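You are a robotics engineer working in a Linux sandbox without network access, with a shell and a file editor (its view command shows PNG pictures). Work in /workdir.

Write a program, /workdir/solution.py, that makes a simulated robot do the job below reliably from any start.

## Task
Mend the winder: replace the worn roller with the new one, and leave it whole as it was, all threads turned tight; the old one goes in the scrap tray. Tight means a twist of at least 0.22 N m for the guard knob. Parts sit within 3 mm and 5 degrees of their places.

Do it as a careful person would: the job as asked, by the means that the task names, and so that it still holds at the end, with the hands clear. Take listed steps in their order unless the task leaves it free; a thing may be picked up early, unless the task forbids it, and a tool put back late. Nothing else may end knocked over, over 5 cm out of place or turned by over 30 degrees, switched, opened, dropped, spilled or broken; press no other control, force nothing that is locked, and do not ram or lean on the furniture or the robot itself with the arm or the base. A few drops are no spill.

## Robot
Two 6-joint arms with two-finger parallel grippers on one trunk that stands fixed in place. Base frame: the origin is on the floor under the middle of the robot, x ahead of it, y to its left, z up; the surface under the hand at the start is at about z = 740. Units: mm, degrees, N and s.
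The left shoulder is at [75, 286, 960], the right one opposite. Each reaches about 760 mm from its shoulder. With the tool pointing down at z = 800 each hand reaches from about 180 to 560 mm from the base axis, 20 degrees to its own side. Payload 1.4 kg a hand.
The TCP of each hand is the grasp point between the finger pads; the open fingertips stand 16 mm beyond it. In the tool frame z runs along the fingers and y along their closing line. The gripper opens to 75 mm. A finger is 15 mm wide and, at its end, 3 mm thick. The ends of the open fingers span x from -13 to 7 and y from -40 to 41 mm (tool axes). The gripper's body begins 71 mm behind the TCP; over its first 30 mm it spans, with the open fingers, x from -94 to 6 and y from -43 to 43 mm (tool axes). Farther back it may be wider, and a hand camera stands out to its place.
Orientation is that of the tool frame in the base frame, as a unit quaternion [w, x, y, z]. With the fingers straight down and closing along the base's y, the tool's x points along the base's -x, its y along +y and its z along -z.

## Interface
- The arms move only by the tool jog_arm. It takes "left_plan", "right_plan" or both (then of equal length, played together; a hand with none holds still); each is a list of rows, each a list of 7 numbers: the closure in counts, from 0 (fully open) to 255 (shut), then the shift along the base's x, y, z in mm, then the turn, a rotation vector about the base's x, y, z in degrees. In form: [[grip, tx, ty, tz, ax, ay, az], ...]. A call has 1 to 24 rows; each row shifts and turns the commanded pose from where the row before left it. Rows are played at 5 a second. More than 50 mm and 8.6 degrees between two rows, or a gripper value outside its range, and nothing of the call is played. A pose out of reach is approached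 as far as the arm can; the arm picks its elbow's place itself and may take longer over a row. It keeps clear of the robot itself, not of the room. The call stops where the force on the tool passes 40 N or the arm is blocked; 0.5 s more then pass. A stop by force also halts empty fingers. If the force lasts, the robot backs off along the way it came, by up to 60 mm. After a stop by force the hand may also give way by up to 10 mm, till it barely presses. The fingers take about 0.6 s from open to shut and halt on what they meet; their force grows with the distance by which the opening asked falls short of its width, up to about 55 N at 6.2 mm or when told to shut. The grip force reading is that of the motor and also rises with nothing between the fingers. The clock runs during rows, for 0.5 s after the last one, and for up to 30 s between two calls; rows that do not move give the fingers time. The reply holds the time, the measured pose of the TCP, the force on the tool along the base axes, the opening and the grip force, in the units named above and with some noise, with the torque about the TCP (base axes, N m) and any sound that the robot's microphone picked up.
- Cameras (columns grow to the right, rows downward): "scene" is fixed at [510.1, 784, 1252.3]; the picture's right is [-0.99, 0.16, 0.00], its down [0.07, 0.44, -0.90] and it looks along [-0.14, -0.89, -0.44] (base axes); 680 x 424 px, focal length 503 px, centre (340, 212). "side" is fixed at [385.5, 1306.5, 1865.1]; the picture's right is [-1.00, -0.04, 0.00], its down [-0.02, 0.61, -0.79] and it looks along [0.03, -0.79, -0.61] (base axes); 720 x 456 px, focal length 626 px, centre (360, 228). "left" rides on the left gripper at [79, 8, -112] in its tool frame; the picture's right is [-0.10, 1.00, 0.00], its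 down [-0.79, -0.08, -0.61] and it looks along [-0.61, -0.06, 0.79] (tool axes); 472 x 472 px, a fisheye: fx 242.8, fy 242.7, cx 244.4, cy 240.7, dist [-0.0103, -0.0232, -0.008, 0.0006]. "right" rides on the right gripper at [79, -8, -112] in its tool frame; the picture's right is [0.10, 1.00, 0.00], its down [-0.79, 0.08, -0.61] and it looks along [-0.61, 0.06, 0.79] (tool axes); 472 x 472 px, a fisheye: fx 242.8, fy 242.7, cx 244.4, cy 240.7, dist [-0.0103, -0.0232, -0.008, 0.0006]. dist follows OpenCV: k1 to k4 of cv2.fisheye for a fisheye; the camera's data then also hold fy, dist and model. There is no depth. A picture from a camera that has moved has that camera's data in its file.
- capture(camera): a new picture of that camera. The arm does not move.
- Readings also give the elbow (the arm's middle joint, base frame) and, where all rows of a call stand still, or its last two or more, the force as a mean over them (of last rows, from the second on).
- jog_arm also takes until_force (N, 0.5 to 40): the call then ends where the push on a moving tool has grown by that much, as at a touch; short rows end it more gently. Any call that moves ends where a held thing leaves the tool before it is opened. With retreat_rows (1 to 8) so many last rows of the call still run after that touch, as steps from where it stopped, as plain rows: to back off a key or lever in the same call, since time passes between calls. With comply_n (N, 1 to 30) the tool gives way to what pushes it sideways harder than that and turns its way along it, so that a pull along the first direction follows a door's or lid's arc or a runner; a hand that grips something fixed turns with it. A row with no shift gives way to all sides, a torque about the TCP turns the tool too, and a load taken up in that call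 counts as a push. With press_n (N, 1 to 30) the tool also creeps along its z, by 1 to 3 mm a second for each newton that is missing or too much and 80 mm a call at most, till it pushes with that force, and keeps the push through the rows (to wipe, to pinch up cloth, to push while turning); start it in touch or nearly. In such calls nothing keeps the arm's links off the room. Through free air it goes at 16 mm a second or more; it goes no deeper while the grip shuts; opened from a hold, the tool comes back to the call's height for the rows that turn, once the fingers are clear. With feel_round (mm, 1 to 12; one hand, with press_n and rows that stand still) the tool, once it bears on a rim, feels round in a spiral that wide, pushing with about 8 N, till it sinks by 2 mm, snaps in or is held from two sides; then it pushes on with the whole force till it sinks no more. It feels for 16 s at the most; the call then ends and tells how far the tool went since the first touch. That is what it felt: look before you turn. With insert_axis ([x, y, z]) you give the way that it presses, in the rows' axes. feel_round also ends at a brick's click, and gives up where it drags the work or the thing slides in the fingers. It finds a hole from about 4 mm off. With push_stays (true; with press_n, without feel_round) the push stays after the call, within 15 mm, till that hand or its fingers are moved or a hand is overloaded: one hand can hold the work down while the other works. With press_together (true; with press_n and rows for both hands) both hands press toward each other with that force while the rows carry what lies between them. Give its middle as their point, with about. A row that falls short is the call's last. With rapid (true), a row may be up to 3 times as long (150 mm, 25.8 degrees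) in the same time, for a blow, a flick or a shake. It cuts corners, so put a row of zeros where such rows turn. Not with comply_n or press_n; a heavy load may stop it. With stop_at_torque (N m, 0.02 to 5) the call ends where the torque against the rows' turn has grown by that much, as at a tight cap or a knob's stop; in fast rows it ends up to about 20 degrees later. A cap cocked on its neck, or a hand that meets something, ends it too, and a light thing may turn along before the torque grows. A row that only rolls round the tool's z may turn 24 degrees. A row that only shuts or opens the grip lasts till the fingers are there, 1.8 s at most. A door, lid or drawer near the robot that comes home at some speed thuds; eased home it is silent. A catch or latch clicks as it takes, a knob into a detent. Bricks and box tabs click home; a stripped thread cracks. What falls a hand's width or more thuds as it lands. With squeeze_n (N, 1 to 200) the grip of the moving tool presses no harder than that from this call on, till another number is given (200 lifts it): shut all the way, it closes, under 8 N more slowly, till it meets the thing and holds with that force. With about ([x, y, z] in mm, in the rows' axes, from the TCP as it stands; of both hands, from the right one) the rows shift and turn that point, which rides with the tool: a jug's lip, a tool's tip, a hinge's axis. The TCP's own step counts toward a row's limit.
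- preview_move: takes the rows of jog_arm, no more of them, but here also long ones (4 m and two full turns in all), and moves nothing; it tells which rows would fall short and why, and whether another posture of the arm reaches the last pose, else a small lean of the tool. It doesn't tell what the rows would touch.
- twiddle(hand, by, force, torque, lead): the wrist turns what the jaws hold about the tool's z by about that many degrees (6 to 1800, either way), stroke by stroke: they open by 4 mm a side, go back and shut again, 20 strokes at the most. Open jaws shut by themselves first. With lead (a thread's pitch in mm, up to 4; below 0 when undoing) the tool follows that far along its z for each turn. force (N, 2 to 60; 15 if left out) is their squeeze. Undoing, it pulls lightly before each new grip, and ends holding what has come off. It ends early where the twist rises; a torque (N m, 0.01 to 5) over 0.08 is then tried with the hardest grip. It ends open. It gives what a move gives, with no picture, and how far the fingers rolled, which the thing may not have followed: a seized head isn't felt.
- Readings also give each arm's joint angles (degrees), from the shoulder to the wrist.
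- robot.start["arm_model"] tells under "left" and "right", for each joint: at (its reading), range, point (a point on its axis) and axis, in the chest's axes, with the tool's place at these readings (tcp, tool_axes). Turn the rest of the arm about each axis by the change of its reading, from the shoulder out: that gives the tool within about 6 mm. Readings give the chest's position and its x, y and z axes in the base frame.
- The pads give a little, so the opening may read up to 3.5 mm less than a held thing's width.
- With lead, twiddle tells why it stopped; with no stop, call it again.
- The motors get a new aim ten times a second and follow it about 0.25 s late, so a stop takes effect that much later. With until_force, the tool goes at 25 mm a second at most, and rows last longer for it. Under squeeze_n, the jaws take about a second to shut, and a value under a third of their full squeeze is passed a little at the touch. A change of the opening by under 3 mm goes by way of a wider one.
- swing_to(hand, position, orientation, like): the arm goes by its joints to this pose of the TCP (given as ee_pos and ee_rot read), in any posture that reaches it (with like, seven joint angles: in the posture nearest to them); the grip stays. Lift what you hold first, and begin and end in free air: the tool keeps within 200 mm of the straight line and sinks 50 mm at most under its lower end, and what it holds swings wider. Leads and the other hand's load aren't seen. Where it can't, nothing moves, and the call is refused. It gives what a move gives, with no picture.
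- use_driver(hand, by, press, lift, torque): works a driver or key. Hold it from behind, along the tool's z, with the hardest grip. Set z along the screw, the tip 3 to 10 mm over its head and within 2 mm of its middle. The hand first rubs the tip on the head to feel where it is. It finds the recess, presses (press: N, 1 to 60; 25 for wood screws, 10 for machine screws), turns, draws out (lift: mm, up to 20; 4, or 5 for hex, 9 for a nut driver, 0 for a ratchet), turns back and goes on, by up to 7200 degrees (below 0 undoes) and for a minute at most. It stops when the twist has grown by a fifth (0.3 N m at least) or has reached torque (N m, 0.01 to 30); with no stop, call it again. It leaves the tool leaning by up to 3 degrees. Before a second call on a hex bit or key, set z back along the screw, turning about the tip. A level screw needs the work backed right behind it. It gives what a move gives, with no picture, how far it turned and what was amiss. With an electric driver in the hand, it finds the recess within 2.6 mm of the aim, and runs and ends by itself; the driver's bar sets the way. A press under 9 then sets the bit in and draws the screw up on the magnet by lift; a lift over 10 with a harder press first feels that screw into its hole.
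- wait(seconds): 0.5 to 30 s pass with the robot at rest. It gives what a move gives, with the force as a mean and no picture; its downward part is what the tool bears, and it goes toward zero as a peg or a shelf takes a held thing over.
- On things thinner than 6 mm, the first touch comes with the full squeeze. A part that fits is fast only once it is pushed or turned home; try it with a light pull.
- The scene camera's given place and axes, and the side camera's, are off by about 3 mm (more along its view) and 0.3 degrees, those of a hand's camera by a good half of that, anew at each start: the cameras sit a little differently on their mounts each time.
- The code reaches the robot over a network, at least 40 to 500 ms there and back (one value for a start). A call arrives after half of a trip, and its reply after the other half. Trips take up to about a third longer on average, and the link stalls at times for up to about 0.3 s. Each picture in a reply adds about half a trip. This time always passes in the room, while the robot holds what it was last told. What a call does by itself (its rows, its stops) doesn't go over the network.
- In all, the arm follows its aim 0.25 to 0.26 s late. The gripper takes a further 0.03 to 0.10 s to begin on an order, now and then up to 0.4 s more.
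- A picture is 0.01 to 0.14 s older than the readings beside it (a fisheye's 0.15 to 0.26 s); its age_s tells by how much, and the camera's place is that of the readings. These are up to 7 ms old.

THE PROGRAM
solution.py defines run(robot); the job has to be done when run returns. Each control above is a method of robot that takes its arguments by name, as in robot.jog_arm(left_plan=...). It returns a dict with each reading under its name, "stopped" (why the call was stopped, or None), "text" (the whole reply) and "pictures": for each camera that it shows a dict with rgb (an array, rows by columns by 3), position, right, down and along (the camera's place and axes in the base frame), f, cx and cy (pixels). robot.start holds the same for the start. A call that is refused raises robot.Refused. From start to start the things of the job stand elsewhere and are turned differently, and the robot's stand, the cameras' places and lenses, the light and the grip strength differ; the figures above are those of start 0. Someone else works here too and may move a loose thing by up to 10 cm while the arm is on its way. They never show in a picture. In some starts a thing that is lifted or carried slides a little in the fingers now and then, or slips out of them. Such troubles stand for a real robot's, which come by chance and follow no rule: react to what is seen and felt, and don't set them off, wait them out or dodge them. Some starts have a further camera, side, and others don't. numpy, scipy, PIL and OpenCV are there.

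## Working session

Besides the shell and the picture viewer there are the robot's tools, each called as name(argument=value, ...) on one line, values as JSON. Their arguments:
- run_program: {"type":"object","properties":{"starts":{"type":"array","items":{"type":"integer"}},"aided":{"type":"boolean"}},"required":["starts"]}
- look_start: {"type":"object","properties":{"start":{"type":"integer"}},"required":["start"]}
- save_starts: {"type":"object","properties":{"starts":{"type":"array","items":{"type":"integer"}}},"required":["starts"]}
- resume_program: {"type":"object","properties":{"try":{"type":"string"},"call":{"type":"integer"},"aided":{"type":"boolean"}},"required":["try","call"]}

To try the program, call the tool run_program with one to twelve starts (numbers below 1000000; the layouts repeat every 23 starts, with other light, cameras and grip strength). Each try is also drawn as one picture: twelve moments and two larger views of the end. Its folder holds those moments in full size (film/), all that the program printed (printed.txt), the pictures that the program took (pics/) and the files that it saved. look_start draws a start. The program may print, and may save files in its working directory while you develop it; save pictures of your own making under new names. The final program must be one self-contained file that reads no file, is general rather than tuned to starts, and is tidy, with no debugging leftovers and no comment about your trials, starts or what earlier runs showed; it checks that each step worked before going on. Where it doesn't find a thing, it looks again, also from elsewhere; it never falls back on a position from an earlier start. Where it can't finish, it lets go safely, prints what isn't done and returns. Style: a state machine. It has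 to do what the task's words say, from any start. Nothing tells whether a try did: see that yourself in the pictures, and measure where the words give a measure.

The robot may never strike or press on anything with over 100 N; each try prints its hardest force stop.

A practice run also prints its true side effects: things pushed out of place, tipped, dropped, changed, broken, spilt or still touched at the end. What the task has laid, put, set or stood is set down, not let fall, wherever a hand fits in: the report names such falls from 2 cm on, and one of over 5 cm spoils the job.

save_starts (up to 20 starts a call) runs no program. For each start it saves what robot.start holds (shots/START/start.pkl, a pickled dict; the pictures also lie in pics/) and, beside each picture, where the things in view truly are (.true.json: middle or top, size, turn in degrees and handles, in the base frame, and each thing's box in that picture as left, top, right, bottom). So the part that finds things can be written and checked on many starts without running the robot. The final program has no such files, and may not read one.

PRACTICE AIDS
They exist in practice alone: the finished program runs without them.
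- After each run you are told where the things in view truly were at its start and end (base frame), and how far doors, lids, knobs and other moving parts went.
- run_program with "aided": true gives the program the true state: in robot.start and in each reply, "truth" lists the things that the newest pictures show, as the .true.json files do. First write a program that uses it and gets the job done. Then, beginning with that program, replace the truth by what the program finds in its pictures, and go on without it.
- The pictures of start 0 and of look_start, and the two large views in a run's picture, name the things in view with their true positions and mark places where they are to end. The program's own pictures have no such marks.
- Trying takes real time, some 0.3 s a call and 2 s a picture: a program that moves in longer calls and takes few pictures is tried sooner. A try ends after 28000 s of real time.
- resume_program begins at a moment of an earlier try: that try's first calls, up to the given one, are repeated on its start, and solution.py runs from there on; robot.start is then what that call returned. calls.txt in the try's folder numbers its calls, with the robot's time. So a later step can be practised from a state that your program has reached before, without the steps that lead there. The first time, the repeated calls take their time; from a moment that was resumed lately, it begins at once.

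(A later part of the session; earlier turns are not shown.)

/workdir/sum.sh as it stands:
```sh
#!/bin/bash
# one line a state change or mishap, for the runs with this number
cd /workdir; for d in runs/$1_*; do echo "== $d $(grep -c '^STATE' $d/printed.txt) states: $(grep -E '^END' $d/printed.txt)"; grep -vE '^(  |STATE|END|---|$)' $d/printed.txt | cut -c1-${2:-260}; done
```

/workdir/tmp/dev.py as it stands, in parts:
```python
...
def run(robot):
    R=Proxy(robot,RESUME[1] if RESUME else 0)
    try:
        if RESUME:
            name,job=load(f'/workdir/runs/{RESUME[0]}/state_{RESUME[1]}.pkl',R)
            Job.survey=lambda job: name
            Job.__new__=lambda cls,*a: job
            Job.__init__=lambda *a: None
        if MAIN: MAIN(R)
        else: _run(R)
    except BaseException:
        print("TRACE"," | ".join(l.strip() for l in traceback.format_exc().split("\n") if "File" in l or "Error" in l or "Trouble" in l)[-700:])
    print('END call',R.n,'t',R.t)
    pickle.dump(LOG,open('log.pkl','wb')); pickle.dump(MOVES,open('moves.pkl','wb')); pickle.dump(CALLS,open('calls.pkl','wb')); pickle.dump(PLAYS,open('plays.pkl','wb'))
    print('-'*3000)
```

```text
truly, at the start (base frame, mm): roller middle [439.0, -385.0, 752.0], turned -103.0 degrees; idler wheel middle [458.0, -50.0, 795.0], turned -90.0 degrees; roller guard middle [435.0, -72.0, 833.0], turned -90.0 degrees; guard knob middle [435.0, -105.0, 838.0], turned -90.0 degrees; worn roller middle [413.0, -50.0, 795.0], turned -90.0 degrees; scrap tray top [435.0, 240.0, 744.0], turned 0.0 degrees; scrap tray middle [435.0, 240.0, 754.0], turned 0.0 degrees; leaflet middle [642.0, -147.0, 873.0], turned -101.0 degrees
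truly, at the end (base frame, mm): roller middle [412.0, -50.0, 795.0], turned -104.0 degrees; idler wheel middle [458.0, -50.0, 795.0], turned -90.0 degrees; spacer collar middle [413.0, -50.0, 814.0], turned -84.0 degrees; spacer collar middle [458.0, -50.0, 814.0], turned -90.0 degrees; roller guard middle [436.0, -71.0, 833.0], turned -90.0 degrees; guard knob middle [435.0, -105.0, 838.0], turned -42.0 degrees; worn roller middle [433.0, 240.0, 756.0], turned 11.0 degrees; scrap tray top [435.0, 240.0, 744.0], turned 0.0 degrees; scrap tray middle [435.0, 240.0, 754.0], turned 0.0 degrees; leaflet middle [642.0, -147.0, 873.0], turned -101.0 degrees
--------------------------------------------------------------------------------------------------------------------------------------------------------------------------------------------------------------------------------------------------------------------------------------------------------------------------------------------------------------------------------------------------------------------------------------------------------------------------------------------------------------------------------------------------------------------------------------------------------------------------------------------------------------------------------------------------------------------------------------------------------------------------------------------------------------------------------------------------------------------------------------------------------------------------------------------------------------------------------------------------------------------------------------------------------------------------------------------------------------------------------------------------------------------------------------------------------------------------------------------------------------------------------------------------------------------------------------------------------------------------------------------------------------------------------------------------------------------------------------------------------------------------------------------------------------------------------------------------------------------------------------------------------------------------------------------------------------------------------------------------------------------------------------------------------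-------------------------------------------------------------------------------------------------------------------------------------------------------------------------------------------------------------------------------------------------------------------------------------------------------------------------------------------------------------------------------------------------------------------------------------------------------------------------------------------------------------------------------------------------------------------------------------------------------------------------------------------------------------------------------------------------------------------------------------------------------------------------------------------

start 44: the program ran to its end; ended at 745 s after 353 calls; force stops 0; side effects: none; picture: runs/030_start44/film.png
truly, at the start (base frame, mm): roller middle [249.0, -155.0, 752.0], turned 25.0 degrees; idler wheel middle [408.0, -150.0, 795.0], turned -90.0 degrees; spacer collar middle [363.0, -150.0, 814.0], turned -90.0 degrees; spacer collar middle [408.0, -150.0, 814.0], turned -90.0 degrees; roller guard middle [385.0, -172.0, 833.0], turned -90.0 degrees; guard knob middle [385.0, -205.0, 838.0], turned -90.0 degrees; worn roller middle [363.0, -150.0, 795.0], turned -90.0 degrees; scrap tray top [385.0, 140.0, 744.0], turned 0.0 degrees; scrap tray middle [385.0, 140.0, 754.0], turned 0.0 degrees
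truly, at the end (base frame, mm): roller middle [249.0, -155.0, 752.0], turned 25.0 degrees; idler wheel middle [408.0, -150.0, 795.0], turned -90.0 degrees; spacer collar middle [265.0, -79.0, 747.0], turned -16.0 degrees; spacer collar middle [408.0, -150.0, 814.0], turned -90.0 degrees; roller guard middle [287.0, -443.0, 752.0], turned -90.0 degrees; guard knob middle [264.0, -228.0, 753.0], turned 36.0 degrees; worn roller middle [384.0, 139.0, 756.0], turned 65.0 degrees; scrap tray top [385.0, 140.0, 744.0], turned 0.0 degrees; scrap tray middle [385.0, 140.0, 754.0], turned 0.0 degrees
---------------------------------------------------------------------------------------------------------------------------------------------------------------------------------------------------------------------------------------------------------------------------------------------------------------------------------------------------------------------------------------------------------------------------------------------------------------------------------------------------------------------------------------------------------------------------------------------------------------------------------------------------------------------------------------------------------------------------------------------------------------------------------------------------------------------------------------------------------------------------------------------------------------------------------------------------------------------------------------------------------------------------------------------------------------------------------------------------------------------------------------------------------------------------------------------------------------------------------------------------------------------------------------------------------------------------------------------------------------------------------------------------------------------------------------------------------------------------------------------------------------------------------------------------------------------------------------------------------------------------------------------------------------------------------------------------------------------------------------------------------------------------------------------------------------------------------------------------------------------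------------------------------------------------------------------------------------------------------------------------------------------------------------------------------------------------------------------------------------------------------------------------------------------------------------------------------------------------------------------------------------------------------------------------------------------------------------------------------------------------------------------------------------------------------------------------------------------------------------------------------------------------------------------------------------------------------------------------------

start 45: the program ran to its end; ended at 861 s after 397 calls; force stops 0; side effects: none; picture: runs/030_start45/film.png
truly, at the start (base frame, mm): roller middle [297.0, -307.0, 752.0], turned 78.0 degrees; idler wheel middle [458.0, -150.0, 795.0], turned -90.0 degrees; roller guard middle [435.0, -172.0, 833.0], turned -90.0 degrees; guard knob middle [435.0, -205.0, 838.0], turned -90.0 degrees; worn roller middle [413.0, -150.0, 795.0], turned -90.0 degrees; scrap tray top [435.0, 140.0, 744.0], turned 0.0 degrees; scrap tray middle [435.0, 140.0, 754.0], turned 0.0 degrees; leaflet middle [659.0, -179.0, 873.0], turned -92.0 degrees
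truly, at the end (base frame, mm): roller middle [412.0, -150.0, 795.0], turned 68.0 degrees; idler wheel middle [457.0, -150.0, 795.0], turned -90.0 degrees; spacer collar middle [412.0, -150.0, 814.0], turned -83.0 degrees; spacer collar middle [458.0, -150.0, 814.0], turned -90.0 degrees; roller guard middle [435.0, -172.0, 833.0], turned -90.0 degrees; guard knob middle [435.0, -205.0, 838.0], turned -44.0 degrees; worn roller middle [433.0, 141.0, 756.0], turned 60.0 degrees; scrap tray top [435.0, 140.0, 744.0], turned 0.0 degrees; scrap tray middle [435.0, 140.0, 754.0], turned 0.0 degrees; leaflet middle [659.0, -179.0, 873.0], turned -92.0 degrees
------------------------------------------------------------------------------------------------------------------------------------------------------------------------------------------------------------------------------------------------------------------------------------------------------------------------------------------------------------------------------------------------------------------------------------------------------------------------------------------------------------------------------------------------------------------------------------------------------------------------------------------------------------------------------------------------------------------------------------------------------------------------------------------------------------------------------------------------------------------------------------------------------------------------------------------------------------------------------------------------------------------------------------------------------------------------------------------------------------------------------------------------------------------------------------------------------------------------------------------------------------------------------------------------------------------------------------------------------------------------------------------------------------------------------------------------------------------------------------------------------------------------------------------------------------------------------------------------------------------------------------------------------------------------------------------------------------------------------------------------------------------------------------------------------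---------------------------------------------------------------------------------------------------------------------------------------------------------------------------------------------------------------------------------------------------------------------------------------------------------------------------------------------------------------------------------------------------------------------------------------------------------------------------------------------------------------------------------------------------------------------------------------------------------------------------------------------------------------------------------------------------------------------------------------------------------------------------------------------

start 50: the program ran to its end; ended at 999 s after 452 calls; force stops 0; side effects: none; picture: runs/030_start50/film.png
truly, at the start (base frame, mm): roller middle [583.0, -31.0, 752.0], turned 155.0 degrees; idler wheel middle [508.0, -100.0, 795.0], turned -90.0 degrees; roller guard middle [485.0, -122.0, 833.0], turned -90.0 degrees; guard knob middle [485.0, -155.0, 838.0], turned -90.0 degrees; worn roller middle [463.0, -100.0, 795.0], turned -90.0 degrees; scrap tray top [485.0, 190.0, 744.0], turned 0.0 degrees; scrap tray middle [485.0, 190.0, 754.0], turned 0.0 degrees
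truly, at the end (base frame, mm): roller middle [463.0, -100.0, 795.0], turned 145.0 degrees; idler wheel middle [508.0, -100.0, 795.0], turned -90.0 degrees; spacer collar middle [508.0, -100.0, 814.0], turned -90.0 degrees; roller guard middle [486.0, -121.0, 833.0], turned -90.0 degrees; guard knob middle [485.0, -155.0, 838.0], turned -117.0 degrees; worn roller middle [481.0, 191.0, 756.0], turned -90.0 degrees; scrap tray top [485.0, 190.0, 744.0], turned 0.0 degrees; scrap tray middle [485.0, 190.0, 754.0], turned 0.0 degrees
-----------------------------------------------------------------------------------------------------------------------------------------------------------------------------------------------------------------------------------------------------------------------------------------------------------------------------------------------------------------------------------------------------------------------------------------------------------------------------------------------------------------------------------------------------------------------------------------------------------------------------------------------------------------------------------------------------------------------------------------------------------------------------------------------------------------------------------------------------------------------------------------------------------------------------------------------------------------------------------------------------------------------------------------------------------------------------------------------------------------------------------------------------------------------------------------------------------------------------------------------------------------------------------------------------------------------------------------------------------------------------------------------------------------------------------------------------------------------------------------------------------------------------------------------------------------------------------------------------------------------------------------------------------------------------------------------------------------------------------------------------------------------------------------------------------------------------------------------------------------------------------------------------------------------------------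----------------------------------------------------------------------------------------------------------------------------------------------------------------------------------------------------------------------------------------------------------------------------------------------------------------------------------------------------------------------------------------------------------------------------------------------------------------------------------------------------------------------------------------------------------------------------------------------------------------------------------------------------------------

start 60: the program ran to its end; ended at 1841 s after 985 calls; force stops 0; side effects: none; picture: runs/030_start60/film.png
truly, at the start (base frame, mm): roller middle [584.0, -85.0, 752.0], turned 28.0 degrees; idler wheel middle [508.0, -50.0, 795.0], turned -90.0 degrees; spacer collar middle [463.0, -50.0, 814.0], turned -90.0 degrees; spacer collar middle [508.0, -50.0, 814.0], turned -90.0 degrees; roller guard middle [485.0, -72.0, 833.0], turned -90.0 degrees; guard knob middle [485.0, -105.0, 838.0], turned -90.0 degrees; worn roller middle [463.0, -50.0, 795.0], turned -90.0 degrees; scrap tray top [485.0, 240.0, 744.0], turned 0.0 degrees; scrap tray middle [485.0, 240.0, 754.0], turned 0.0 degrees
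truly, at the end (base frame, mm): roller middle [462.0, -50.0, 795.0], turned 53.0 degrees; idler wheel middle [508.0, -50.0, 795.0], turned -90.0 degrees; spacer collar middle [462.0, -49.0, 814.0], turned -29.0 degrees; spacer collar middle [508.0, -50.0, 814.0], turned -90.0 degrees; roller guard middle [485.0, -71.0, 833.0], turned -90.0 degrees; guard knob middle [485.0, -105.0, 838.0], turned -122.0 degrees; worn roller middle [485.0, 240.0, 756.0], turned -11.0 degrees; scrap tray top [485.0, 240.0, 744.0], turned 0.0 degrees; scrap tray middle [485.0, 240.0, 754.0], turned 0.0 degrees; leaflet middle [759.0, -94.0, 873.0], turned -98.0 degrees
----------------------------------------------------------------------------------------------------------------------------------------------------------------------------------------------------------------------------------------------------------------------------------------------------------------------------------------------------------------------------------------------------------------------------------------------------------------------------------------------------------------------------------------------------------------------------------------------------------------------------------------------------------------------------------------------------------------------------------------------------------------------------------------------------------------------------------------------------------------------------------------------------------------------------------------------------------------------------------------------------------------------------------------------------------------------------------------------------------------------------------------------------------------------------------------------------------------------------------------------------------------------------------------------------------------------------------------------------------------------------------------------------------------------------------------------------------------------------------------------------------------------------------------------------------------------------------------------------------------------------------------------------------------------------------------------------------------------------------------------------------------------------------------------------------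-----------------------------------------------------------------------------------------------------------------------------------------------------------------------------------------------------------------------------------------------------------------------------------------------------------------------------------------------------------------------------------------------------------------------------------------------------------------------------------------------------------------------------------------------------------------------------------------------------------------------------------------------------------------------------------------------------------------------------------------------------------------------------------------

start 57: the program ran to its end; ended at 807 s after 381 calls; force stops 0; side effects: none; picture: runs/030_start57/film.png
truly, at the start (base frame, mm): roller middle [572.0, -385.0, 752.0], turned -8.0 degrees; idler wheel middle [508.0, -50.0, 795.0], turned -90.0 degrees; spacer collar middle [463.0, -50.0, 814.0], turned -90.0 degrees; spacer collar middle [508.0, -50.0, 814.0], turned -90.0 degrees; roller guard middle [485.0, -72.0, 833.0], turned -90.0 degrees; guard knob middle [485.0, -105.0, 838.0], turned -90.0 degrees; worn roller middle [463.0, -50.0, 795.0], turned -90.0 degrees; scrap tray top [485.0, 240.0, 744.0], turned 0.0 degrees; scrap tray middle [485.0, 240.0, 754.0], turned 0.0 degrees
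truly, at the end (base frame, mm): roller middle [462.0, -50.0, 795.0], turned -9.0 degrees; idler wheel middle [508.0, -50.0, 795.0], turned -90.0 degrees; spacer collar middle [463.0, -50.0, 814.0], turned -90.0 degrees; spacer collar middle [508.0, -50.0, 814.0], turned -90.0 degrees; roller guard middle [486.0, -71.0, 833.0], turned -90.0 degrees; guard knob middle [485.0, -105.0, 838.0], turned 118.0 degrees; worn roller middle [481.0, 241.0, 756.0], turned -91.0 degrees; scrap tray top [485.0, 240.0, 744.0], turned 0.0 degrees; scrap tray middle [485.0, 240.0, 754.0], turned 0.0 degrees; leaflet middle [767.0, -16.0, 873.0], turned -109.0 degrees
----------------------------------------------------------------------------------------------------------------------------------------------------------------------------------------------------------------------------------------------------------------------------------------------------------------------------------------------------------------------------------------------------------------------------------------------------------------------------------------------------------------------------------------------------------------------------------------------------------------------------------------------------------------------------------------------------------------------------------------------------------------------------------------------------------------------------------------------------------------------------------------------------------------------------------------------------------------------------------------------------------------------------------------------------------------------------------------------------------------------------------------------------------------------------------------------------------------------------------------------------------------------------------------------------------------------------------------------------------------------------------------------------------------------------------------------------------------------------------------------------------------------------------------------------------------------------------------------------------------------------------------------------------------------------------------------------------------------------------------------------------------------------------------------------------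-----------------------------------------------------------------------------------------------------------------------------------------------------------------------------------------------------------------------------------------------------------------------------------------------------------------------------------------------------------------------------------------------------------------------------------------------------------------------------------------------------------------------------------------------------------------------------------------------------------------------------------------------------------------------------------------------------------------------------------------------------------------------------------------

start 58: the program ran to its end; ended at 936 s after 397 calls; force stops 0; side effects: none; picture: runs/030_start58/film.png
truly, at the start (base frame, mm): roller middle [579.0, -334.0, 752.0], turned 159.0 degrees; idler wheel middle [508.0, -50.0, 795.0], turned -90.0 degrees; spacer collar middle [463.0, -50.0, 814.0], turned -90.0 degrees; spacer collar middle [508.0, -50.0, 814.0], turned -90.0 degrees; roller guard middle [485.0, -72.0, 833.0], turned -90.0 degrees; guard knob middle [485.0, -105.0, 838.0], turned -90.0 degrees; worn roller middle [463.0, -50.0, 795.0], turned -90.0 degrees; scrap tray top [485.0, 240.0, 744.0], turned 0.0 degrees; scrap tray middle [485.0, 240.0, 754.0], turned 0.0 degrees
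truly, at the end (base frame, mm): roller middle [462.0, -50.0, 795.0], turned 158.0 degrees; idler wheel middle [508.0, -50.0, 795.0], turned -90.0 degrees; spacer collar middle [462.0, -50.0, 814.0], turned -90.0 degrees; spacer collar middle [508.0, -50.0, 814.0], turned -90.0 degrees; roller guard middle [486.0, -72.0, 833.0], turned -90.0 degrees; guard knob middle [485.0, -105.0, 838.0], turned -46.0 degrees; worn roller middle [486.0, 241.0, 756.0], turned -90.0 degrees; scrap tray top [485.0, 240.0, 744.0], turned 0.0 degrees; scrap tray middle [485.0, 240.0, 754.0], turned 0.0 degrees; leaflet middle [747.0, -26.0, 873.0], turned -86.0 degrees
----------------------------------------------------------------------------------------------------------------------------------------------------------------------------------------------------------------------------------------------------------------------------------------------------------------------------------------------------------------------------------------------------------------------------------------------------------------------------------------------------------------------------------------------------------------------------------------------------------------------------------------------------------------------------------------------------------------------------------------------------------------------------------------------------------------------------------------------------------------------------------------------------------------------------------------------------------------------------------------------------------------------------------------------------------------------------------------------------------------------------------------------------------------------------------------------------------------------------------------------------------------------------------------------------------------------------------------------------------------------------------------------------------------------------------------------------------------------------------------------------------------------------------------------------------------------------------------------------------------------------------------------------------------------------------------------------------------------------------------------------------------------------------------------------------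-----------------------------------------------------------------------------------------------------------------------------------------------------------------------------------------------------------------------------------------------------------------------------------------------------------------------------------------------------------------------------------------------------------------------------------------------------------------------------------------------------------------------------------------------------------------------------------------------------------------------------------------------------------------------------------------------------------------------------------------------------------------------------------------

start 63: the program ran to its end; ended at 827 s after 406 calls; force stops 0; side effects: none; picture: runs/030_start63/film.png
truly, at the start (base frame, mm): roller middle [343.0, -294.0, 752.0], turned -172.0 degrees; idler wheel middle [508.0, -150.0, 795.0], turned -90.0 degrees; spacer collar middle [463.0, -150.0, 814.0], turned -90.0 degrees; spacer collar middle [508.0, -150.0, 814.0], turned -90.0 degrees; roller guard middle [485.0, -172.0, 833.0], turned -90.0 degrees; guard knob middle [485.0, -205.0, 838.0], turned -90.0 degrees; worn roller middle [463.0, -150.0, 795.0], turned -90.0 degrees; scrap tray top [485.0, 140.0, 744.0], turned 0.0 degrees; scrap tray middle [485.0, 140.0, 754.0], turned 0.0 degrees
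truly, at the end (base frame, mm): roller middle [463.0, -150.0, 795.0], turned -171.0 degrees; idler wheel middle [507.0, -150.0, 795.0], turned -90.0 degrees; spacer collar middle [463.0, -150.0, 814.0], turned -15.0 degrees; spacer collar middle [507.0, -150.0, 814.0], turned -90.0 degrees; roller guard middle [486.0, -172.0, 833.0], turned -89.0 degrees; guard knob middle [485.0, -205.0, 838.0], turned -54.0 degrees; worn roller middle [482.0, 142.0, 756.0], turned 60.0 degrees; scrap tray top [485.0, 140.0, 744.0], turned 0.0 degrees; scrap tray middle [485.0, 140.0, 754.0], turned 0.0 degrees
-----------------------------------------------------------------------------------------------------------------------------------------------------------------------------------------------------------------------------------------------------------------------------------------------------------------------------------------------------------------------------------------------------------------------------------------------------------------------------------------------------------------------------------------------------------------------------------------------------------------------------------------------------------------------------------------------------------------------------------------------------------------------------------------------------------------------------------------------------------------------------------------------------------------------------------------------------------------------------------------------------------------------------------------------------------------------------------------------------------------------------------------------------------------------------------------------------------------------------------------------------------------------------------------------------------------------------------------------------------------------------------------------------------------------------------------------------------------------------------------------------------------------------------------------------------------------------------------------------------------------------------------------------------------------------------------------------------------------------------------------------------------------------------------------------------------------------------------------------------------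----------------------------------------------------------------------------------------------------------------------------------------------------------------------------------------------------------------------------------------------------------------------------------------------------------------------------------------------------------------------------------------------------------------------------------------------------------------------------------------------------------------------------------------------------------------------------------------------------------------------------------------------------------------------------------------------------------------------------------

start 59: the program ran to its end; ended at 1037 s after 482 calls; force stops 0; side effects: none; picture: runs/030_start59/film.png
truly, at the start (base frame, mm): roller middle [497.0, -311.0, 752.0], turned 12.0 degrees; idler wheel middle [458.0, 0.0, 795.0], turned -90.0 degrees; spacer collar middle [413.0, 0.0, 814.0], turned -90.0 degrees; roller guard middle [435.0, -22.0, 833.0], turned -90.0 degrees; guard knob middle [435.0, -55.0, 838.0], turned -90.0 degrees; worn roller middle [413.0, 0.0, 795.0], turned -90.0 degrees; scrap tray top [435.0, 290.0, 744.0], turned 0.0 degrees; scrap tray middle [435.0, 290.0, 754.0], turned 0.0 degrees
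truly, at the end (base frame, mm): roller middle [412.0, 0.0, 795.0], turned 12.0 degrees; idler wheel middle [458.0, 0.0, 795.0], turned -90.0 degrees; spacer collar middle [413.0, 1.0, 814.0], turned -15.0 degrees; spacer collar middle [458.0, 0.0, 814.0], turned -90.0 degrees; roller guard middle [434.0, -21.0, 833.0], turned -90.0 degrees; guard knob middle [435.0, -55.0, 838.0], turned -34.0 degrees; worn roller middle [433.0, 299.0, 756.0], turned 79.0 degrees; scrap tray top [435.0, 298.0, 744.0], turned 0.0 degrees; scrap tray middle [435.0, 298.0, 754.0], turned 0.0 degrees; leaflet middle [727.0, 73.0, 873.0], turned -102.0 degrees
---------------------------------------------------------------------------------------------------------------------------------------------------------------------------------------------------------------------------------------------------------------------------------------------------------------------------------------------------------------------------------------------------------------------------------------------------------------------------------------------------------------------------------------------------------------------------------------------------------------------------------------------------------------------------------------------------------------------------------------------------------------------------------------------------------------------------------------------------------------------------------------------------------------------------------------------------------------------------------------------------------------------------------------------------------------------------------------------------------------------------------------------------------------------------------------------------------------------------------------------------------------------------------------------------------------------------------------------------------------------------------------------------------------------------------------------------------------------------------------------------------------------------------------------------------------------------------------------------------------------------------------------------------------------------------------------------------------------------------------------------------------------------------------------------------------------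------------------------------------------------------------------------------------------------------------------------------------------------------------------------------------------------------------------------------------------------------------------------------------------------------------------------------------------------------------------------------------------------------------------------------------------------------------------------------------------------------------------------------------------------------------------------------------------------------------------------------------------------------------------------------------------------------------------------------------------------------------------------------
```

```bash
cd /workdir && sed -i "s/print('-'\*3000)/print('-'*300)/" tmp/dev.py && ./sum.sh 030 200
```

```text
== runs/030_start27 13 states: END call 538 t 1039.2
fit_collar: the right arm was stopped: stopped in row 10 (right hand): the held thing left the tool; the commanded pose is now the measured one
The winder is mended.
== runs/030_start39 15 states: END call 509 t 1145.8
fit_knob: the guard knob does not stay where it was seen
fit_knob: the guard knob does not stay where it was seen
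fit_knob: the guard knob does not stay where it was seen
fit_knob: the guard knob does not stay where it was seen
fit_knob: the guard knob does not stay where it was seen
fit_knob: the guard knob does not stay where it was seen
Not done: fit knob, tighten knob, inspect
== runs/030_start43 12 states: END call 424 t 850.7
The winder is mended.
== runs/030_start44 12 states: END call 353 t 744.8
fit_new_roller: the new roller does not stay where it was seen
fit_new_roller: the new roller does not stay where it was seen
fit_new_roller: the new roller does not stay where it was seen
fit_new_roller: the new roller does not stay where it was seen
fit_new_roller: the new roller does not stay where it was seen
fit_new_roller: the new roller does not stay where it was seen
Not done: fit new roller, fit collar, fit guard, fit knob, tighten knob, inspect
== runs/030_start45 12 states: END call 397 t 861.2
The winder is mended.
== runs/030_start50 12 states: END call 452 t 999.3
The winder is mended.
== runs/030_start54 12 states: END call 406 t 874.5
The winder is mended.
== runs/030_start57 13 states: END call 381 t 807.0
take_off_worn_roller: the right arm was stopped: stopped in row 14 (right hand): the held thing left the tool; the commanded pose is now the measured one
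The winder is mended.
== runs/030_start58 12 states: END call 397 t 935.8
The winder is mended.
== runs/030_start59 12 states: END call 482 t 1036.8
The winder is mended.
== runs/030_start60 16 states: END call 985 t 1840.5
fit_new_roller: the new roller does not go over its pin
fit_guard: the guard does not go over its pin
fit_guard: the guard does not go over its pin
fit_guard: the right arm was stopped: out of reach
The winder is mended.
== runs/030_start63 12 states: END call 406 t 827.2
The winder is mended.
```

```bash
cd /workdir && grep -n -A28 "STATE fit_knob" runs/030_start39/printed.txt | head -50; grep -n -A16 "STATE fit_new_roller" runs/030_start44/printed.txt | head -24
```

```text
152:STATE fit_knob call 337 t 735.6
153-   strokes (np.int64(-60), np.int64(120), 0)
154-  pic 70 call 341 r n 104 d 1.0 at [-124.2  -48.2   65.6] -70
155-  pic 71 call 345 r n 97 d 1.8 at [-126.4  -49.7   66.3] 80
156-  pic 72 call 349 r n 115 d 2.1 at [-120.7  -48.6   66.8] -70
157-  pic 73 call 353 r n 93 d 2.6 at [-126.   -49.3   66.5] 80
158-  pic 74 call 357 r n 117 d 2.8 at [-117.9  -48.6   67.4] -70
159-fit_knob: the guard knob does not stay where it was seen
160-  pic 75 call 363 r n 160 d 3.7 at [-126.   -47.   132.5] 80
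161-  pic 76 call 365 r n 192 d 2.8 at [-120.9  -47.4  128.8] 10
162-  pic 77 call 367 r n 164 d 2.5 at [-120.4  -48.8  130.5] -60
163-   placed [(np.float64(0.94), array([-122.,  -51.,   20.]), 0), (np.float64(0.91), array([-121.,  -51.,   18.]), 7)]
164:STATE fit_knob call 367 t 807.8
165-   strokes (np.int64(-60), np.int64(120), 0)
166-  pic 78 call 370 r n 115 d 1.0 at [-120.4  -48.4   67.9] -70
167-  pic 79 call 374 r n 101 d 3.1 at [-124.4  -50.2   67.3] 80
168-  pic 80 call 378 r n 110 d 2.7 at [-119.3  -50.4   65.8] -70
169-  pic 81 call 382 r n 90 d 2.5 at [-125.   -49.4   65.8] 80
170-  pic 82 call 386 r n 114 d 2.2 at [-119.2  -50.3   66.8] -70
171-fit_knob: the guard knob does not stay where it was seen
172-  pic 83 call 392 r n 151 d 3.7 at [-127.5  -47.2  132.1] 80
173-  pic 84 call 394 r n 191 d 3.1 at [-120.1  -49.2  129. ] 10
174-  pic 85 call 396 r n 167 d 2.7 at [-119.   -48.2  131.1] -60
175-   placed [(np.float64(0.93), array([-122.,  -52.,   20.]), 0), (np.float64(0.91), array([-121.,  -52.,   18.]), 8)]
176:STATE fit_knob call 396 t 876.8
177-   strokes (np.int64(-60), np.int64(120), 0)
178-  pic 86 call 399 r n 114 d 1.4 at [-119.9  -50.2   67.6] -70
179-  pic 87 call 403 r n 98 d 3.3 at [-125.1  -50.7   66.8] 80
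180-  pic 88 call 407 r n 108 d 1.9 at [-120.9  -50.    66.3] -70
181-  pic 89 call 411 r n 89 d 1.9 at [-125.7  -48.8   67. ] 80
182-  pic 90 call 415 r n 111 d 2.5 at [-119.9  -51.1   66.8] -70
183-fit_knob: the guard knob does not stay where it was seen
184-  pic 91 call 421 r n 154 d 3.8 at [-127.4  -48.   132.1] 80
185-  pic 92 call 423 r n 192 d 2.8 at [-121.4  -48.9  128.6] 10
186-  pic 93 call 425 r n 163 d 2.8 at [-118.6  -47.8  131.1] -60
187-   placed [(np.float64(0.93), array([-122.,  -52.,   20.]), 0), (np.float64(0.91), array([-121.,  -52.,   18.]), 45)]
188:STATE fit_knob call 425 t 945.9
189-   strokes (np.int64(-60), np.int64(120), 0)
190-  pic 94 call 428 r n 112 d 1.0 at [-122.5  -48.6   68.8] -70
191-  pic 95 call 432 r n 100 d 2.8 at [-123.7  -49.7   67.6] 80
192-  pic 96 call 436 r n 114 d 2.2 at [-118.2  -49.8   66.7] -70
193-  pic 97 call 440 r n 93 d 2.3 at [-126.   -49.4   66.5] 80
194-  pic 98 call 444 r n 112 d 2.3 at [-118.4  -50.7   66.9] -70
195-fit_knob: the guard knob does not stay where it was seen
196-  pic 99 call 450 r n 156 d 3.1 at [-126.7  -47.8  132.3] 80
197-  pic 100 call 452 r n 192 d 2.6 at [-119.6  -47.3  129.2] 10
198-  pic 101 call 454 r n 174 d 2.5 at [-121.3  -49.5  129.7] -60
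199-   placed [(np.float64(0.94), array([-122.,  -52.,   20.]), 0), (np.float64(0.91), array([-122.,  -52.,   19.]), 46)]
200:STATE fit_knob call 454 t 1015.2
201-   strokes (np.int64(-60), np.int64(120), 0)
79:STATE fit_new_roller call 180 t 384.8
80-  pic 37 call 185 r n 127 d 4.0 at [-140.2   -1.1   68.4] -70
81-  pic 38 call 189 r n 116 d 2.8 at [-137.6   -6.5   65.4] 70
82-  pic 39 call 193 r n 125 d 2.5 at [-139.2   -4.    66.7] -70
83-  pic 40 call 197 r n 120 d 2.8 at [-137.5   -6.1   65.7] 70
84-  pic 41 call 201 r n 128 d 2.9 at [-141.1   -3.6   66.9] -70
85-fit_new_roller: the new roller does not stay where it was seen
86-  pic 42 call 207 r n 177 d 2.2 at [-135.6   -6.6  131.1] 80
87-  pic 43 call 209 r n 224 d 2.2 at [-140.1   -4.8  130.9] 10
88-  pic 44 call 211 r n 187 d 1.0 at [-136.1   -4.1  130.8] -60
89-   placed [(np.float64(0.9), array([-137.,   -6.,   12.]), 0), (np.float64(0.85), array([-137.,   -6.,   12.]), 1)]
90:STATE fit_new_roller call 211 t 453.2
91-  pic 45 call 215 r n 114 d 3.2 at [-135.6   -7.    65.3] 70
92-  pic 46 call 219 r n 126 d 2.8 at [-139.4   -2.2   67. ] -70
93-  pic 47 call 223 r n 115 d 3.4 at [-134.6   -8.8   66. ] 70
94-  pic 48 call 227 r n 125 d 3.1 at [-139.2   -2.3   66.7] -70
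95-  pic 49 call 231 r n 117 d 2.8 at [-134.6   -8.    66.2] 70
96-fit_new_roller: the new roller does not stay where it was seen
97-  pic 50 call 236 r n 171 d 1.2 at [-136.6   -2.7  131. ] 80
98-  pic 51 call 238 r n 221 d 1.6 at [-138.2   -4.3  131. ] 10
99-  pic 52 call 240 r n 185 d 0.7 at [-136.9   -3.8  130.7] -60
100-   placed [(np.float64(0.89), array([-136.,   -6.,   12.]), 0), (np.float64(0.86), array([-136.,   -6.,   12.]), 0)]
101:STATE fit_new_roller call 240 t 512.6
102-  pic 53 call 244 r n 117 d 2.7 at [-135.6   -6.1   65. ] 70
```

```bash
cd /workdir && sed -n '/STATE fit_new_roller/,/STATE fit_knob/p' runs/030_start60/printed.txt | grep -v "^  pic" | cut -c1-170 | head -130
```

```text
STATE fit_new_roller call 194 t 413.1
   grasp new roller 0.56 [ 5.41 -0.37 -0.   -0.    0.   -0.  ] lean 30 tilt 0 gap 42.9
   hold new roller [0.75 0.77 0.44 0.38] [ 0.05 -0.18 -0.77 -0.3  -1.15  0.  ]
   hold new roller [0.86 0.85 0.41 0.34] [-0.64 -0.12 -0.67  0.03 -1.21  0.  ]
   over 87.0 [-21.88   0.31  89.49] [ 0.08  0.02  1.46  0.26 -0.29  0.82]
   in [-22.8   -0.48  85.05] [-2.9, -2.5, 2.0]
   hold new roller [0.84 0.84 0.4  0.34] [-0.46 -0.08 -0.71 -0.05 -1.12  0.  ]
   over 87.0 [-21.94   0.48  90.38] [ 0.19  0.11  0.59 -0.09 -0.15  0.08]
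   in [-23.24   0.01  85.11] [-1.7, -0.9, 2.3]
   hold new roller [0.84 0.84 0.41 0.35] [-0.51 -0.01 -0.65  0.1  -1.19  0.  ]
   over 87.0 [-21.18  -0.08  89.58] [ 0.73  0.48  1.3   0.45 -0.7   0.07]
   in [-22.21  -1.08  85.13] [-1.1, 0.3, 3.2]
   hold new roller [0.86 0.86 0.41 0.35] [-0.4  -0.01 -0.69  0.11 -1.23  0.  ]
   over 87.0 [-23.64   0.88  91.05] [ 0.26 -0.41 -0.13  0.2  -0.49  0.14]
   in [-24.61  -0.35  85.09] [-0.7, -0.2, 2.6]
   hold new roller [0.84 0.84 0.41 0.35] [-0.6  -0.03 -0.54  0.25 -1.34  0.  ]
   over 87.0 [-22.19   1.84  89.79] [ 0.26  0.08  1.1   0.38 -0.61  0.07]
   in [-23.57   1.29  84.83] [-1.2, -1.3, 3.2]
   hold new roller [0.85 0.85 0.41 0.34] [-0.44  0.02 -0.62  0.22 -1.3   0.  ]
   over 87.0 [-22.55  -1.18  90.29] [ 0.58  0.18  0.58 -0.   -0.76  0.32]
   in [-23.77  -2.22  84.94] [-2.8, -0.5, 0.7]
fit_new_roller: the new roller does not go over its pin
STATE fit_new_roller call 256 t 514.9
   hold new roller [0.81 0.81 0.4  0.35] [-0.09 -0.15 -0.69  0.22 -1.23 -0.  ]
   lowered 0 [-2.66 -0.11 -2.77]
   between new roller 0.56 0.89
   grasp new roller 0.55 [ 0.37  0.26 -0.   -0.   -0.   -0.  ] lean 10 tilt 0 gap 43.1
   hold new roller [0.9  0.87 0.86 0.35] [ 1.14  0.23 -1.87  0.14  2.42 -0.  ]
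   hold new roller [0.91 0.9  0.89 0.41] [ 0.59  0.08 -1.97  0.07  0.05 -0.  ]
   over 87.0 [-21.36   1.44  93.22] [-0.56 -1.02 -2.26  0.25 -0.66 -0.59]
   in [-24.02   0.19  75.67] [-3.3, -0.8, -1.2]
   lowered 0 [-1.18  0.48  0.28]
STATE fit_collar call 297 t 585.3
   between collar 0.66 0.86
   grasp collar 0.67 [ 0.42 -2.37 -0.   -0.    0.   -0.  ] lean 10 tilt 0 gap 18.2
   hold collar [0.94 0.95 0.43 0.37] [ 0.08  0.11 -0.63 -0.08 -0.15  0.  ]
   hold collar [0.69 0.68 0.65 0.42] [-0.26  0.1  -0.76 -0.03 -0.18 -0.  ]
   over 87.0 [-21.2    0.28  90.96] [-0.53  0.2   0.03  0.02 -0.17  0.19]
   in [-23.14  -1.02  77.27] [-2.8, -2.1, -1.5]
   lowered 0 [-0.65  1.17  0.56]
STATE fit_guard call 323 t 625.9
   between guard 0.63 0.93
   grasp guard 0.57 [ 0.54 -1.36 -0.    0.    0.   -0.3 ] lean 15 tilt 0 gap 35.7
   hold guard [0.9  0.89 0.89 0.74] [-0.28 -0.09 -0.76 -0.19 -0.08  0.12]
   hold guard [0.87 0.88 0.87 0.68] [-0.71  0.03 -0.89 -0.44  0.34 -0.  ]
   over 95.5 [  2.08   7.25 102.68] [-1.23 -0.9  -3.15  0.08  0.42  0.5 ]
   over 89.0 [ 3.33  8.02 95.83] [-2.55 -1.85 -2.81  0.69  0.11 -0.08]
   in [ 4.19  8.24 93.1 ] [-4.0, -2.8, -1.0]
   hold guard [0.89 0.88 0.89 0.54] [-0.49 -0.06 -0.95 -0.59  0.26 -0.05]
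   over 95.5 [  3.69   7.9  105.17] [-2.76 -1.65 -5.62  0.34  0.64  0.17]
   over 89.0 [  5.93   8.91 101.89] [-5.25 -2.67 -8.89  0.42 -0.01 -0.05]
   in [ 8.3   9.27 92.61] [-4.0, -1.1, 0.6]
   hold guard [0.9  0.9  0.88 0.55] [-0.49 -0.19 -0.82 -0.82  0.21 -0.  ]
   over 95.5 [  3.37   7.89 113.67] [ -1.65  -1.61 -14.23   0.31  -0.91  -0.61]
   over 89.0 [ 2.57  6.62 97.99] [-0.77 -0.27 -5.06  0.18 -0.99  0.11]
   in [ 3.29  7.44 92.55] [-0.1, 0.6, 1.4]
   hold guard [0.89 0.88 0.87 0.58] [-0.62 -0.21 -0.53 -0.79  0.26  0.08]
   over 95.5 [  3.64   9.81 107.36] [-4.5  -3.52 -7.86  0.34 -0.04 -0.6 ]
   over 89.0 [ 3.2   9.16 97.92] [-3.62 -2.4  -4.86 -0.76  0.89 -0.17]
   in [ 4.68  9.79 93.27] [-1.5, -0.4, 0.5]
   hold guard [0.9  0.9  0.89 0.55] [-0.4  -0.36 -0.53 -0.89  0.1   0.11]
   over 95.5 [  5.29  10.04 106.17] [-4.55 -2.11 -6.65 -0.23  0.25  0.74]
   over 89.0 [  4.51  10.26 100.41] [-3.57 -2.12 -7.38 -0.6   0.6   0.35]
   in [ 6.24 11.17 92.83] [-2.2, -0.8, -0.5]
   hold guard [0.88 0.88 0.89 0.54] [-0.16 -0.39 -0.69 -1.29  0.09 -0.02]
   over 95.5 [  2.66   6.61 106.98] [-2.22 -1.65 -7.51 -0.25 -0.48  0.59]
   over 89.0 [  3.62   7.3  100.19] [-3.45 -2.34 -7.28 -0.06 -1.26 -0.2 ]
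   in [ 4.9   7.68 92.12] [0.5, 0.2, 1.1]
fit_guard: the guard does not go over its pin
STATE fit_guard call 500 t 930.3
   hold guard [0.87 0.87 0.88 0.63] [ 0.15 -0.34 -0.53 -1.25 -0.23  0.08]
   lowered 0 [3.14 0.55 0.65]
   between guard 0.57 0.94
   grasp guard 0.52 [ 0.12 -0.83 -0.    0.    0.   -0.15] lean 15 tilt 0 gap 35.8
   hold guard [0.87 0.88 0.87 0.69] [-0.18 -0.12 -0.97 -0.3  -0.31  0.12]
   hold guard [0.88 0.88 0.88 0.7 ] [-0.77 -0.11 -0.8  -0.24  0.34  0.12]
   over 95.5 [  6.44  10.08 113.07] [ -5.43  -3.4  -13.5   -0.71   0.96  -0.18]
   over 89.0 [  6.35  10.39 105.79] [ -5.33  -3.54 -12.73  -1.06   0.87  -0.07]
   in [ 7.13 10.38 93.61] [-1.8, -0.9, -0.2]
   hold guard [0.89 0.89 0.89 0.51] [-0.27 -0.41 -0.73 -0.69 -0.07  0.19]
   over 95.5 [  6.22   9.07 111.7 ] [ -5.44  -2.48 -12.18  -0.57   0.4    0.2 ]
   over 89.0 [  6.49   9.53 107.34] [ -5.32  -2.76 -14.26  -0.93   1.23   0.1 ]
   in [ 6.98  9.43 93.16] [-3.2, -1.1, -1.1]
   hold guard [0.89 0.89 0.87 0.52] [-0.4  -0.33 -0.48 -1.    0.09  0.1 ]
   over 95.5 [  6.55   9.32 109.15] [-4.11 -2.77 -9.6  -0.31  0.74 -0.53]
   over 89.0 [  6.78   9.12 103.38] [ -4.    -2.34 -10.28  -0.83   1.42  -0.33]
   in [ 7.65  9.18 94.87] [-5.5, -3.2, -1.0]
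   hold guard [0.87 0.87 0.86 0.57] [-0.42 -0.31 -0.66 -1.43  0.43  0.07]
   over 95.5 [  3.32   8.77 107.14] [-4.   -2.04 -7.62 -0.88  0.43  0.42]
   over 89.0 [ 1.77  8.15 99.27] [-3.09 -1.71 -6.35 -0.06 -1.23  0.04]
   in [ 3.42  8.66 91.67] [-4.2, -3.0, -1.9]
   hold guard [0.9  0.9  0.9  0.54] [-0.42 -0.56 -0.37 -1.21  0.08  0.26]
   over 95.5 [  5.2   10.67 110.75] [ -4.5   -2.4  -11.24  -0.9    0.2   -0.25]
   over 89.0 [  5.85  10.91 103.03] [-4.79 -2.41 -9.97 -1.46  0.92  0.28]
   in [ 8.07 12.54 93.33] [-0.4, 0.5, 0.0]
   hold guard [0.87 0.88 0.88 0.53] [-0.22 -0.38 -0.36 -1.31  0.14  0.22]
   over 95.5 [  5.31   7.61 108.7 ] [-4.41 -2.38 -9.17 -0.86  0.65  0.13]
   over 89.0 [  6.26   8.03 108.51] [ -5.87  -2.97 -15.55  -0.44  -0.59   0.13]
   in [ 6.52  8.15 93.53] [-5.2, -2.2, -0.6]
fit_guard: the guard does not go over its pin
STATE fit_guard call 685 t 1246.7
   hold guard [0.88 0.88 0.88 0.56] [ 0.27 -0.42 -0.49 -1.63 -0.07  0.14]
   lowered 0 [ 1.08 -0.46  0.14]
   between guard 0.56 0.93
   grasp guard 0.55 [ 0.68 -1.91 -0.    0.    0.   -0.26] lean 15 tilt 0 gap 35.5
   hold guard [0.87 0.87 0.87 0.62] [-0.2  -0.16 -1.02 -0.37 -0.15  0.1 ]
   hold guard [0.88 0.88 0.88 0.55] [-0.71 -0.08 -1.05 -0.48  0.35 -0.01]
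   over 95.5 [  6.07   9.48 115.46] [ -5.42  -2.77 -15.95  -0.78   0.15  -0.26]
   over 89.0 [  7.83  11.27 109.95] [ -6.53  -4.18 -16.74  -1.83   1.67   0.21]
   in [ 8.14 10.86 93.98] [-2.2, -1.3, -0.7]
   hold guard [0.88 0.87 0.88 0.58] [-0.26 -0.26 -0.93 -0.71 -0.02  0.14]
   over 95.5 [  7.79  10.77 118.47] [ -7.11  -3.94 -18.94  -1.39   0.28   0.61]
   over 89.0 [ 3.94  8.23 99.08] [-2.88 -1.18 -5.99 -1.57  0.84  0.08]
   in [ 5.37  8.68 94.08] [-6.0, -2.8, -2.2]
   hold guard [0.86 0.86 0.85 0.56] [-0.56 -0.31 -0.67 -1.23  0.33  0.03]
   over 95.5 [  7.41   9.92 117.21] [ -5.3   -3.35 -17.7   -0.56   0.1    0.02]
   over 89.0 [  6.12   8.74 101.68] [-3.12 -1.64 -8.44 -1.77  2.    0.18]
   in [ 7.32  8.97 95.59] [-1.8, -2.0, -1.1]
   hold guard [0.89 0.9  0.88 0.53] [-0.41 -0.31 -0.48 -1.22  0.33  0.22]
   over 95.5 [  3.75   8.76 113.11] [ -4.74  -2.34 -13.64  -0.13  -0.25  -0.04]
   over 89.0 [  6.97  10.55 107.89] [ -6.77  -3.35 -14.57  -2.13   2.63   0.35]
   in [ 8.33 10.9  93.79] [-4.5, -2.9, -2.2]
   hold guard [0.87 0.86 0.86 0.51] [-0.62 -0.35 -0.23 -1.17  0.64  0.29]
   over 95.5 [  7.49  11.36 120.85] [ -7.09  -3.36 -21.4   -0.51  -0.36   0.3 ]
   TEXT 832 ['right hand out of reach, approached as far as the arm can: row 1 (row 1: joint 4 at its end (1 is at the shoulder); short by 13.0 mm and 1.0 degrees)']
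fit_guard: the right arm was stopped: out of reach
STATE fit_guard call 835 t 1499.9
   hold guard [0.87 0.88 0.89 0.56] [ 0.22 -0.27 -0.65 -1.34  0.14  0.23]
   lowered 0 [ 1.15  1.49 -0.05]
   between guard 0.55 0.93
```

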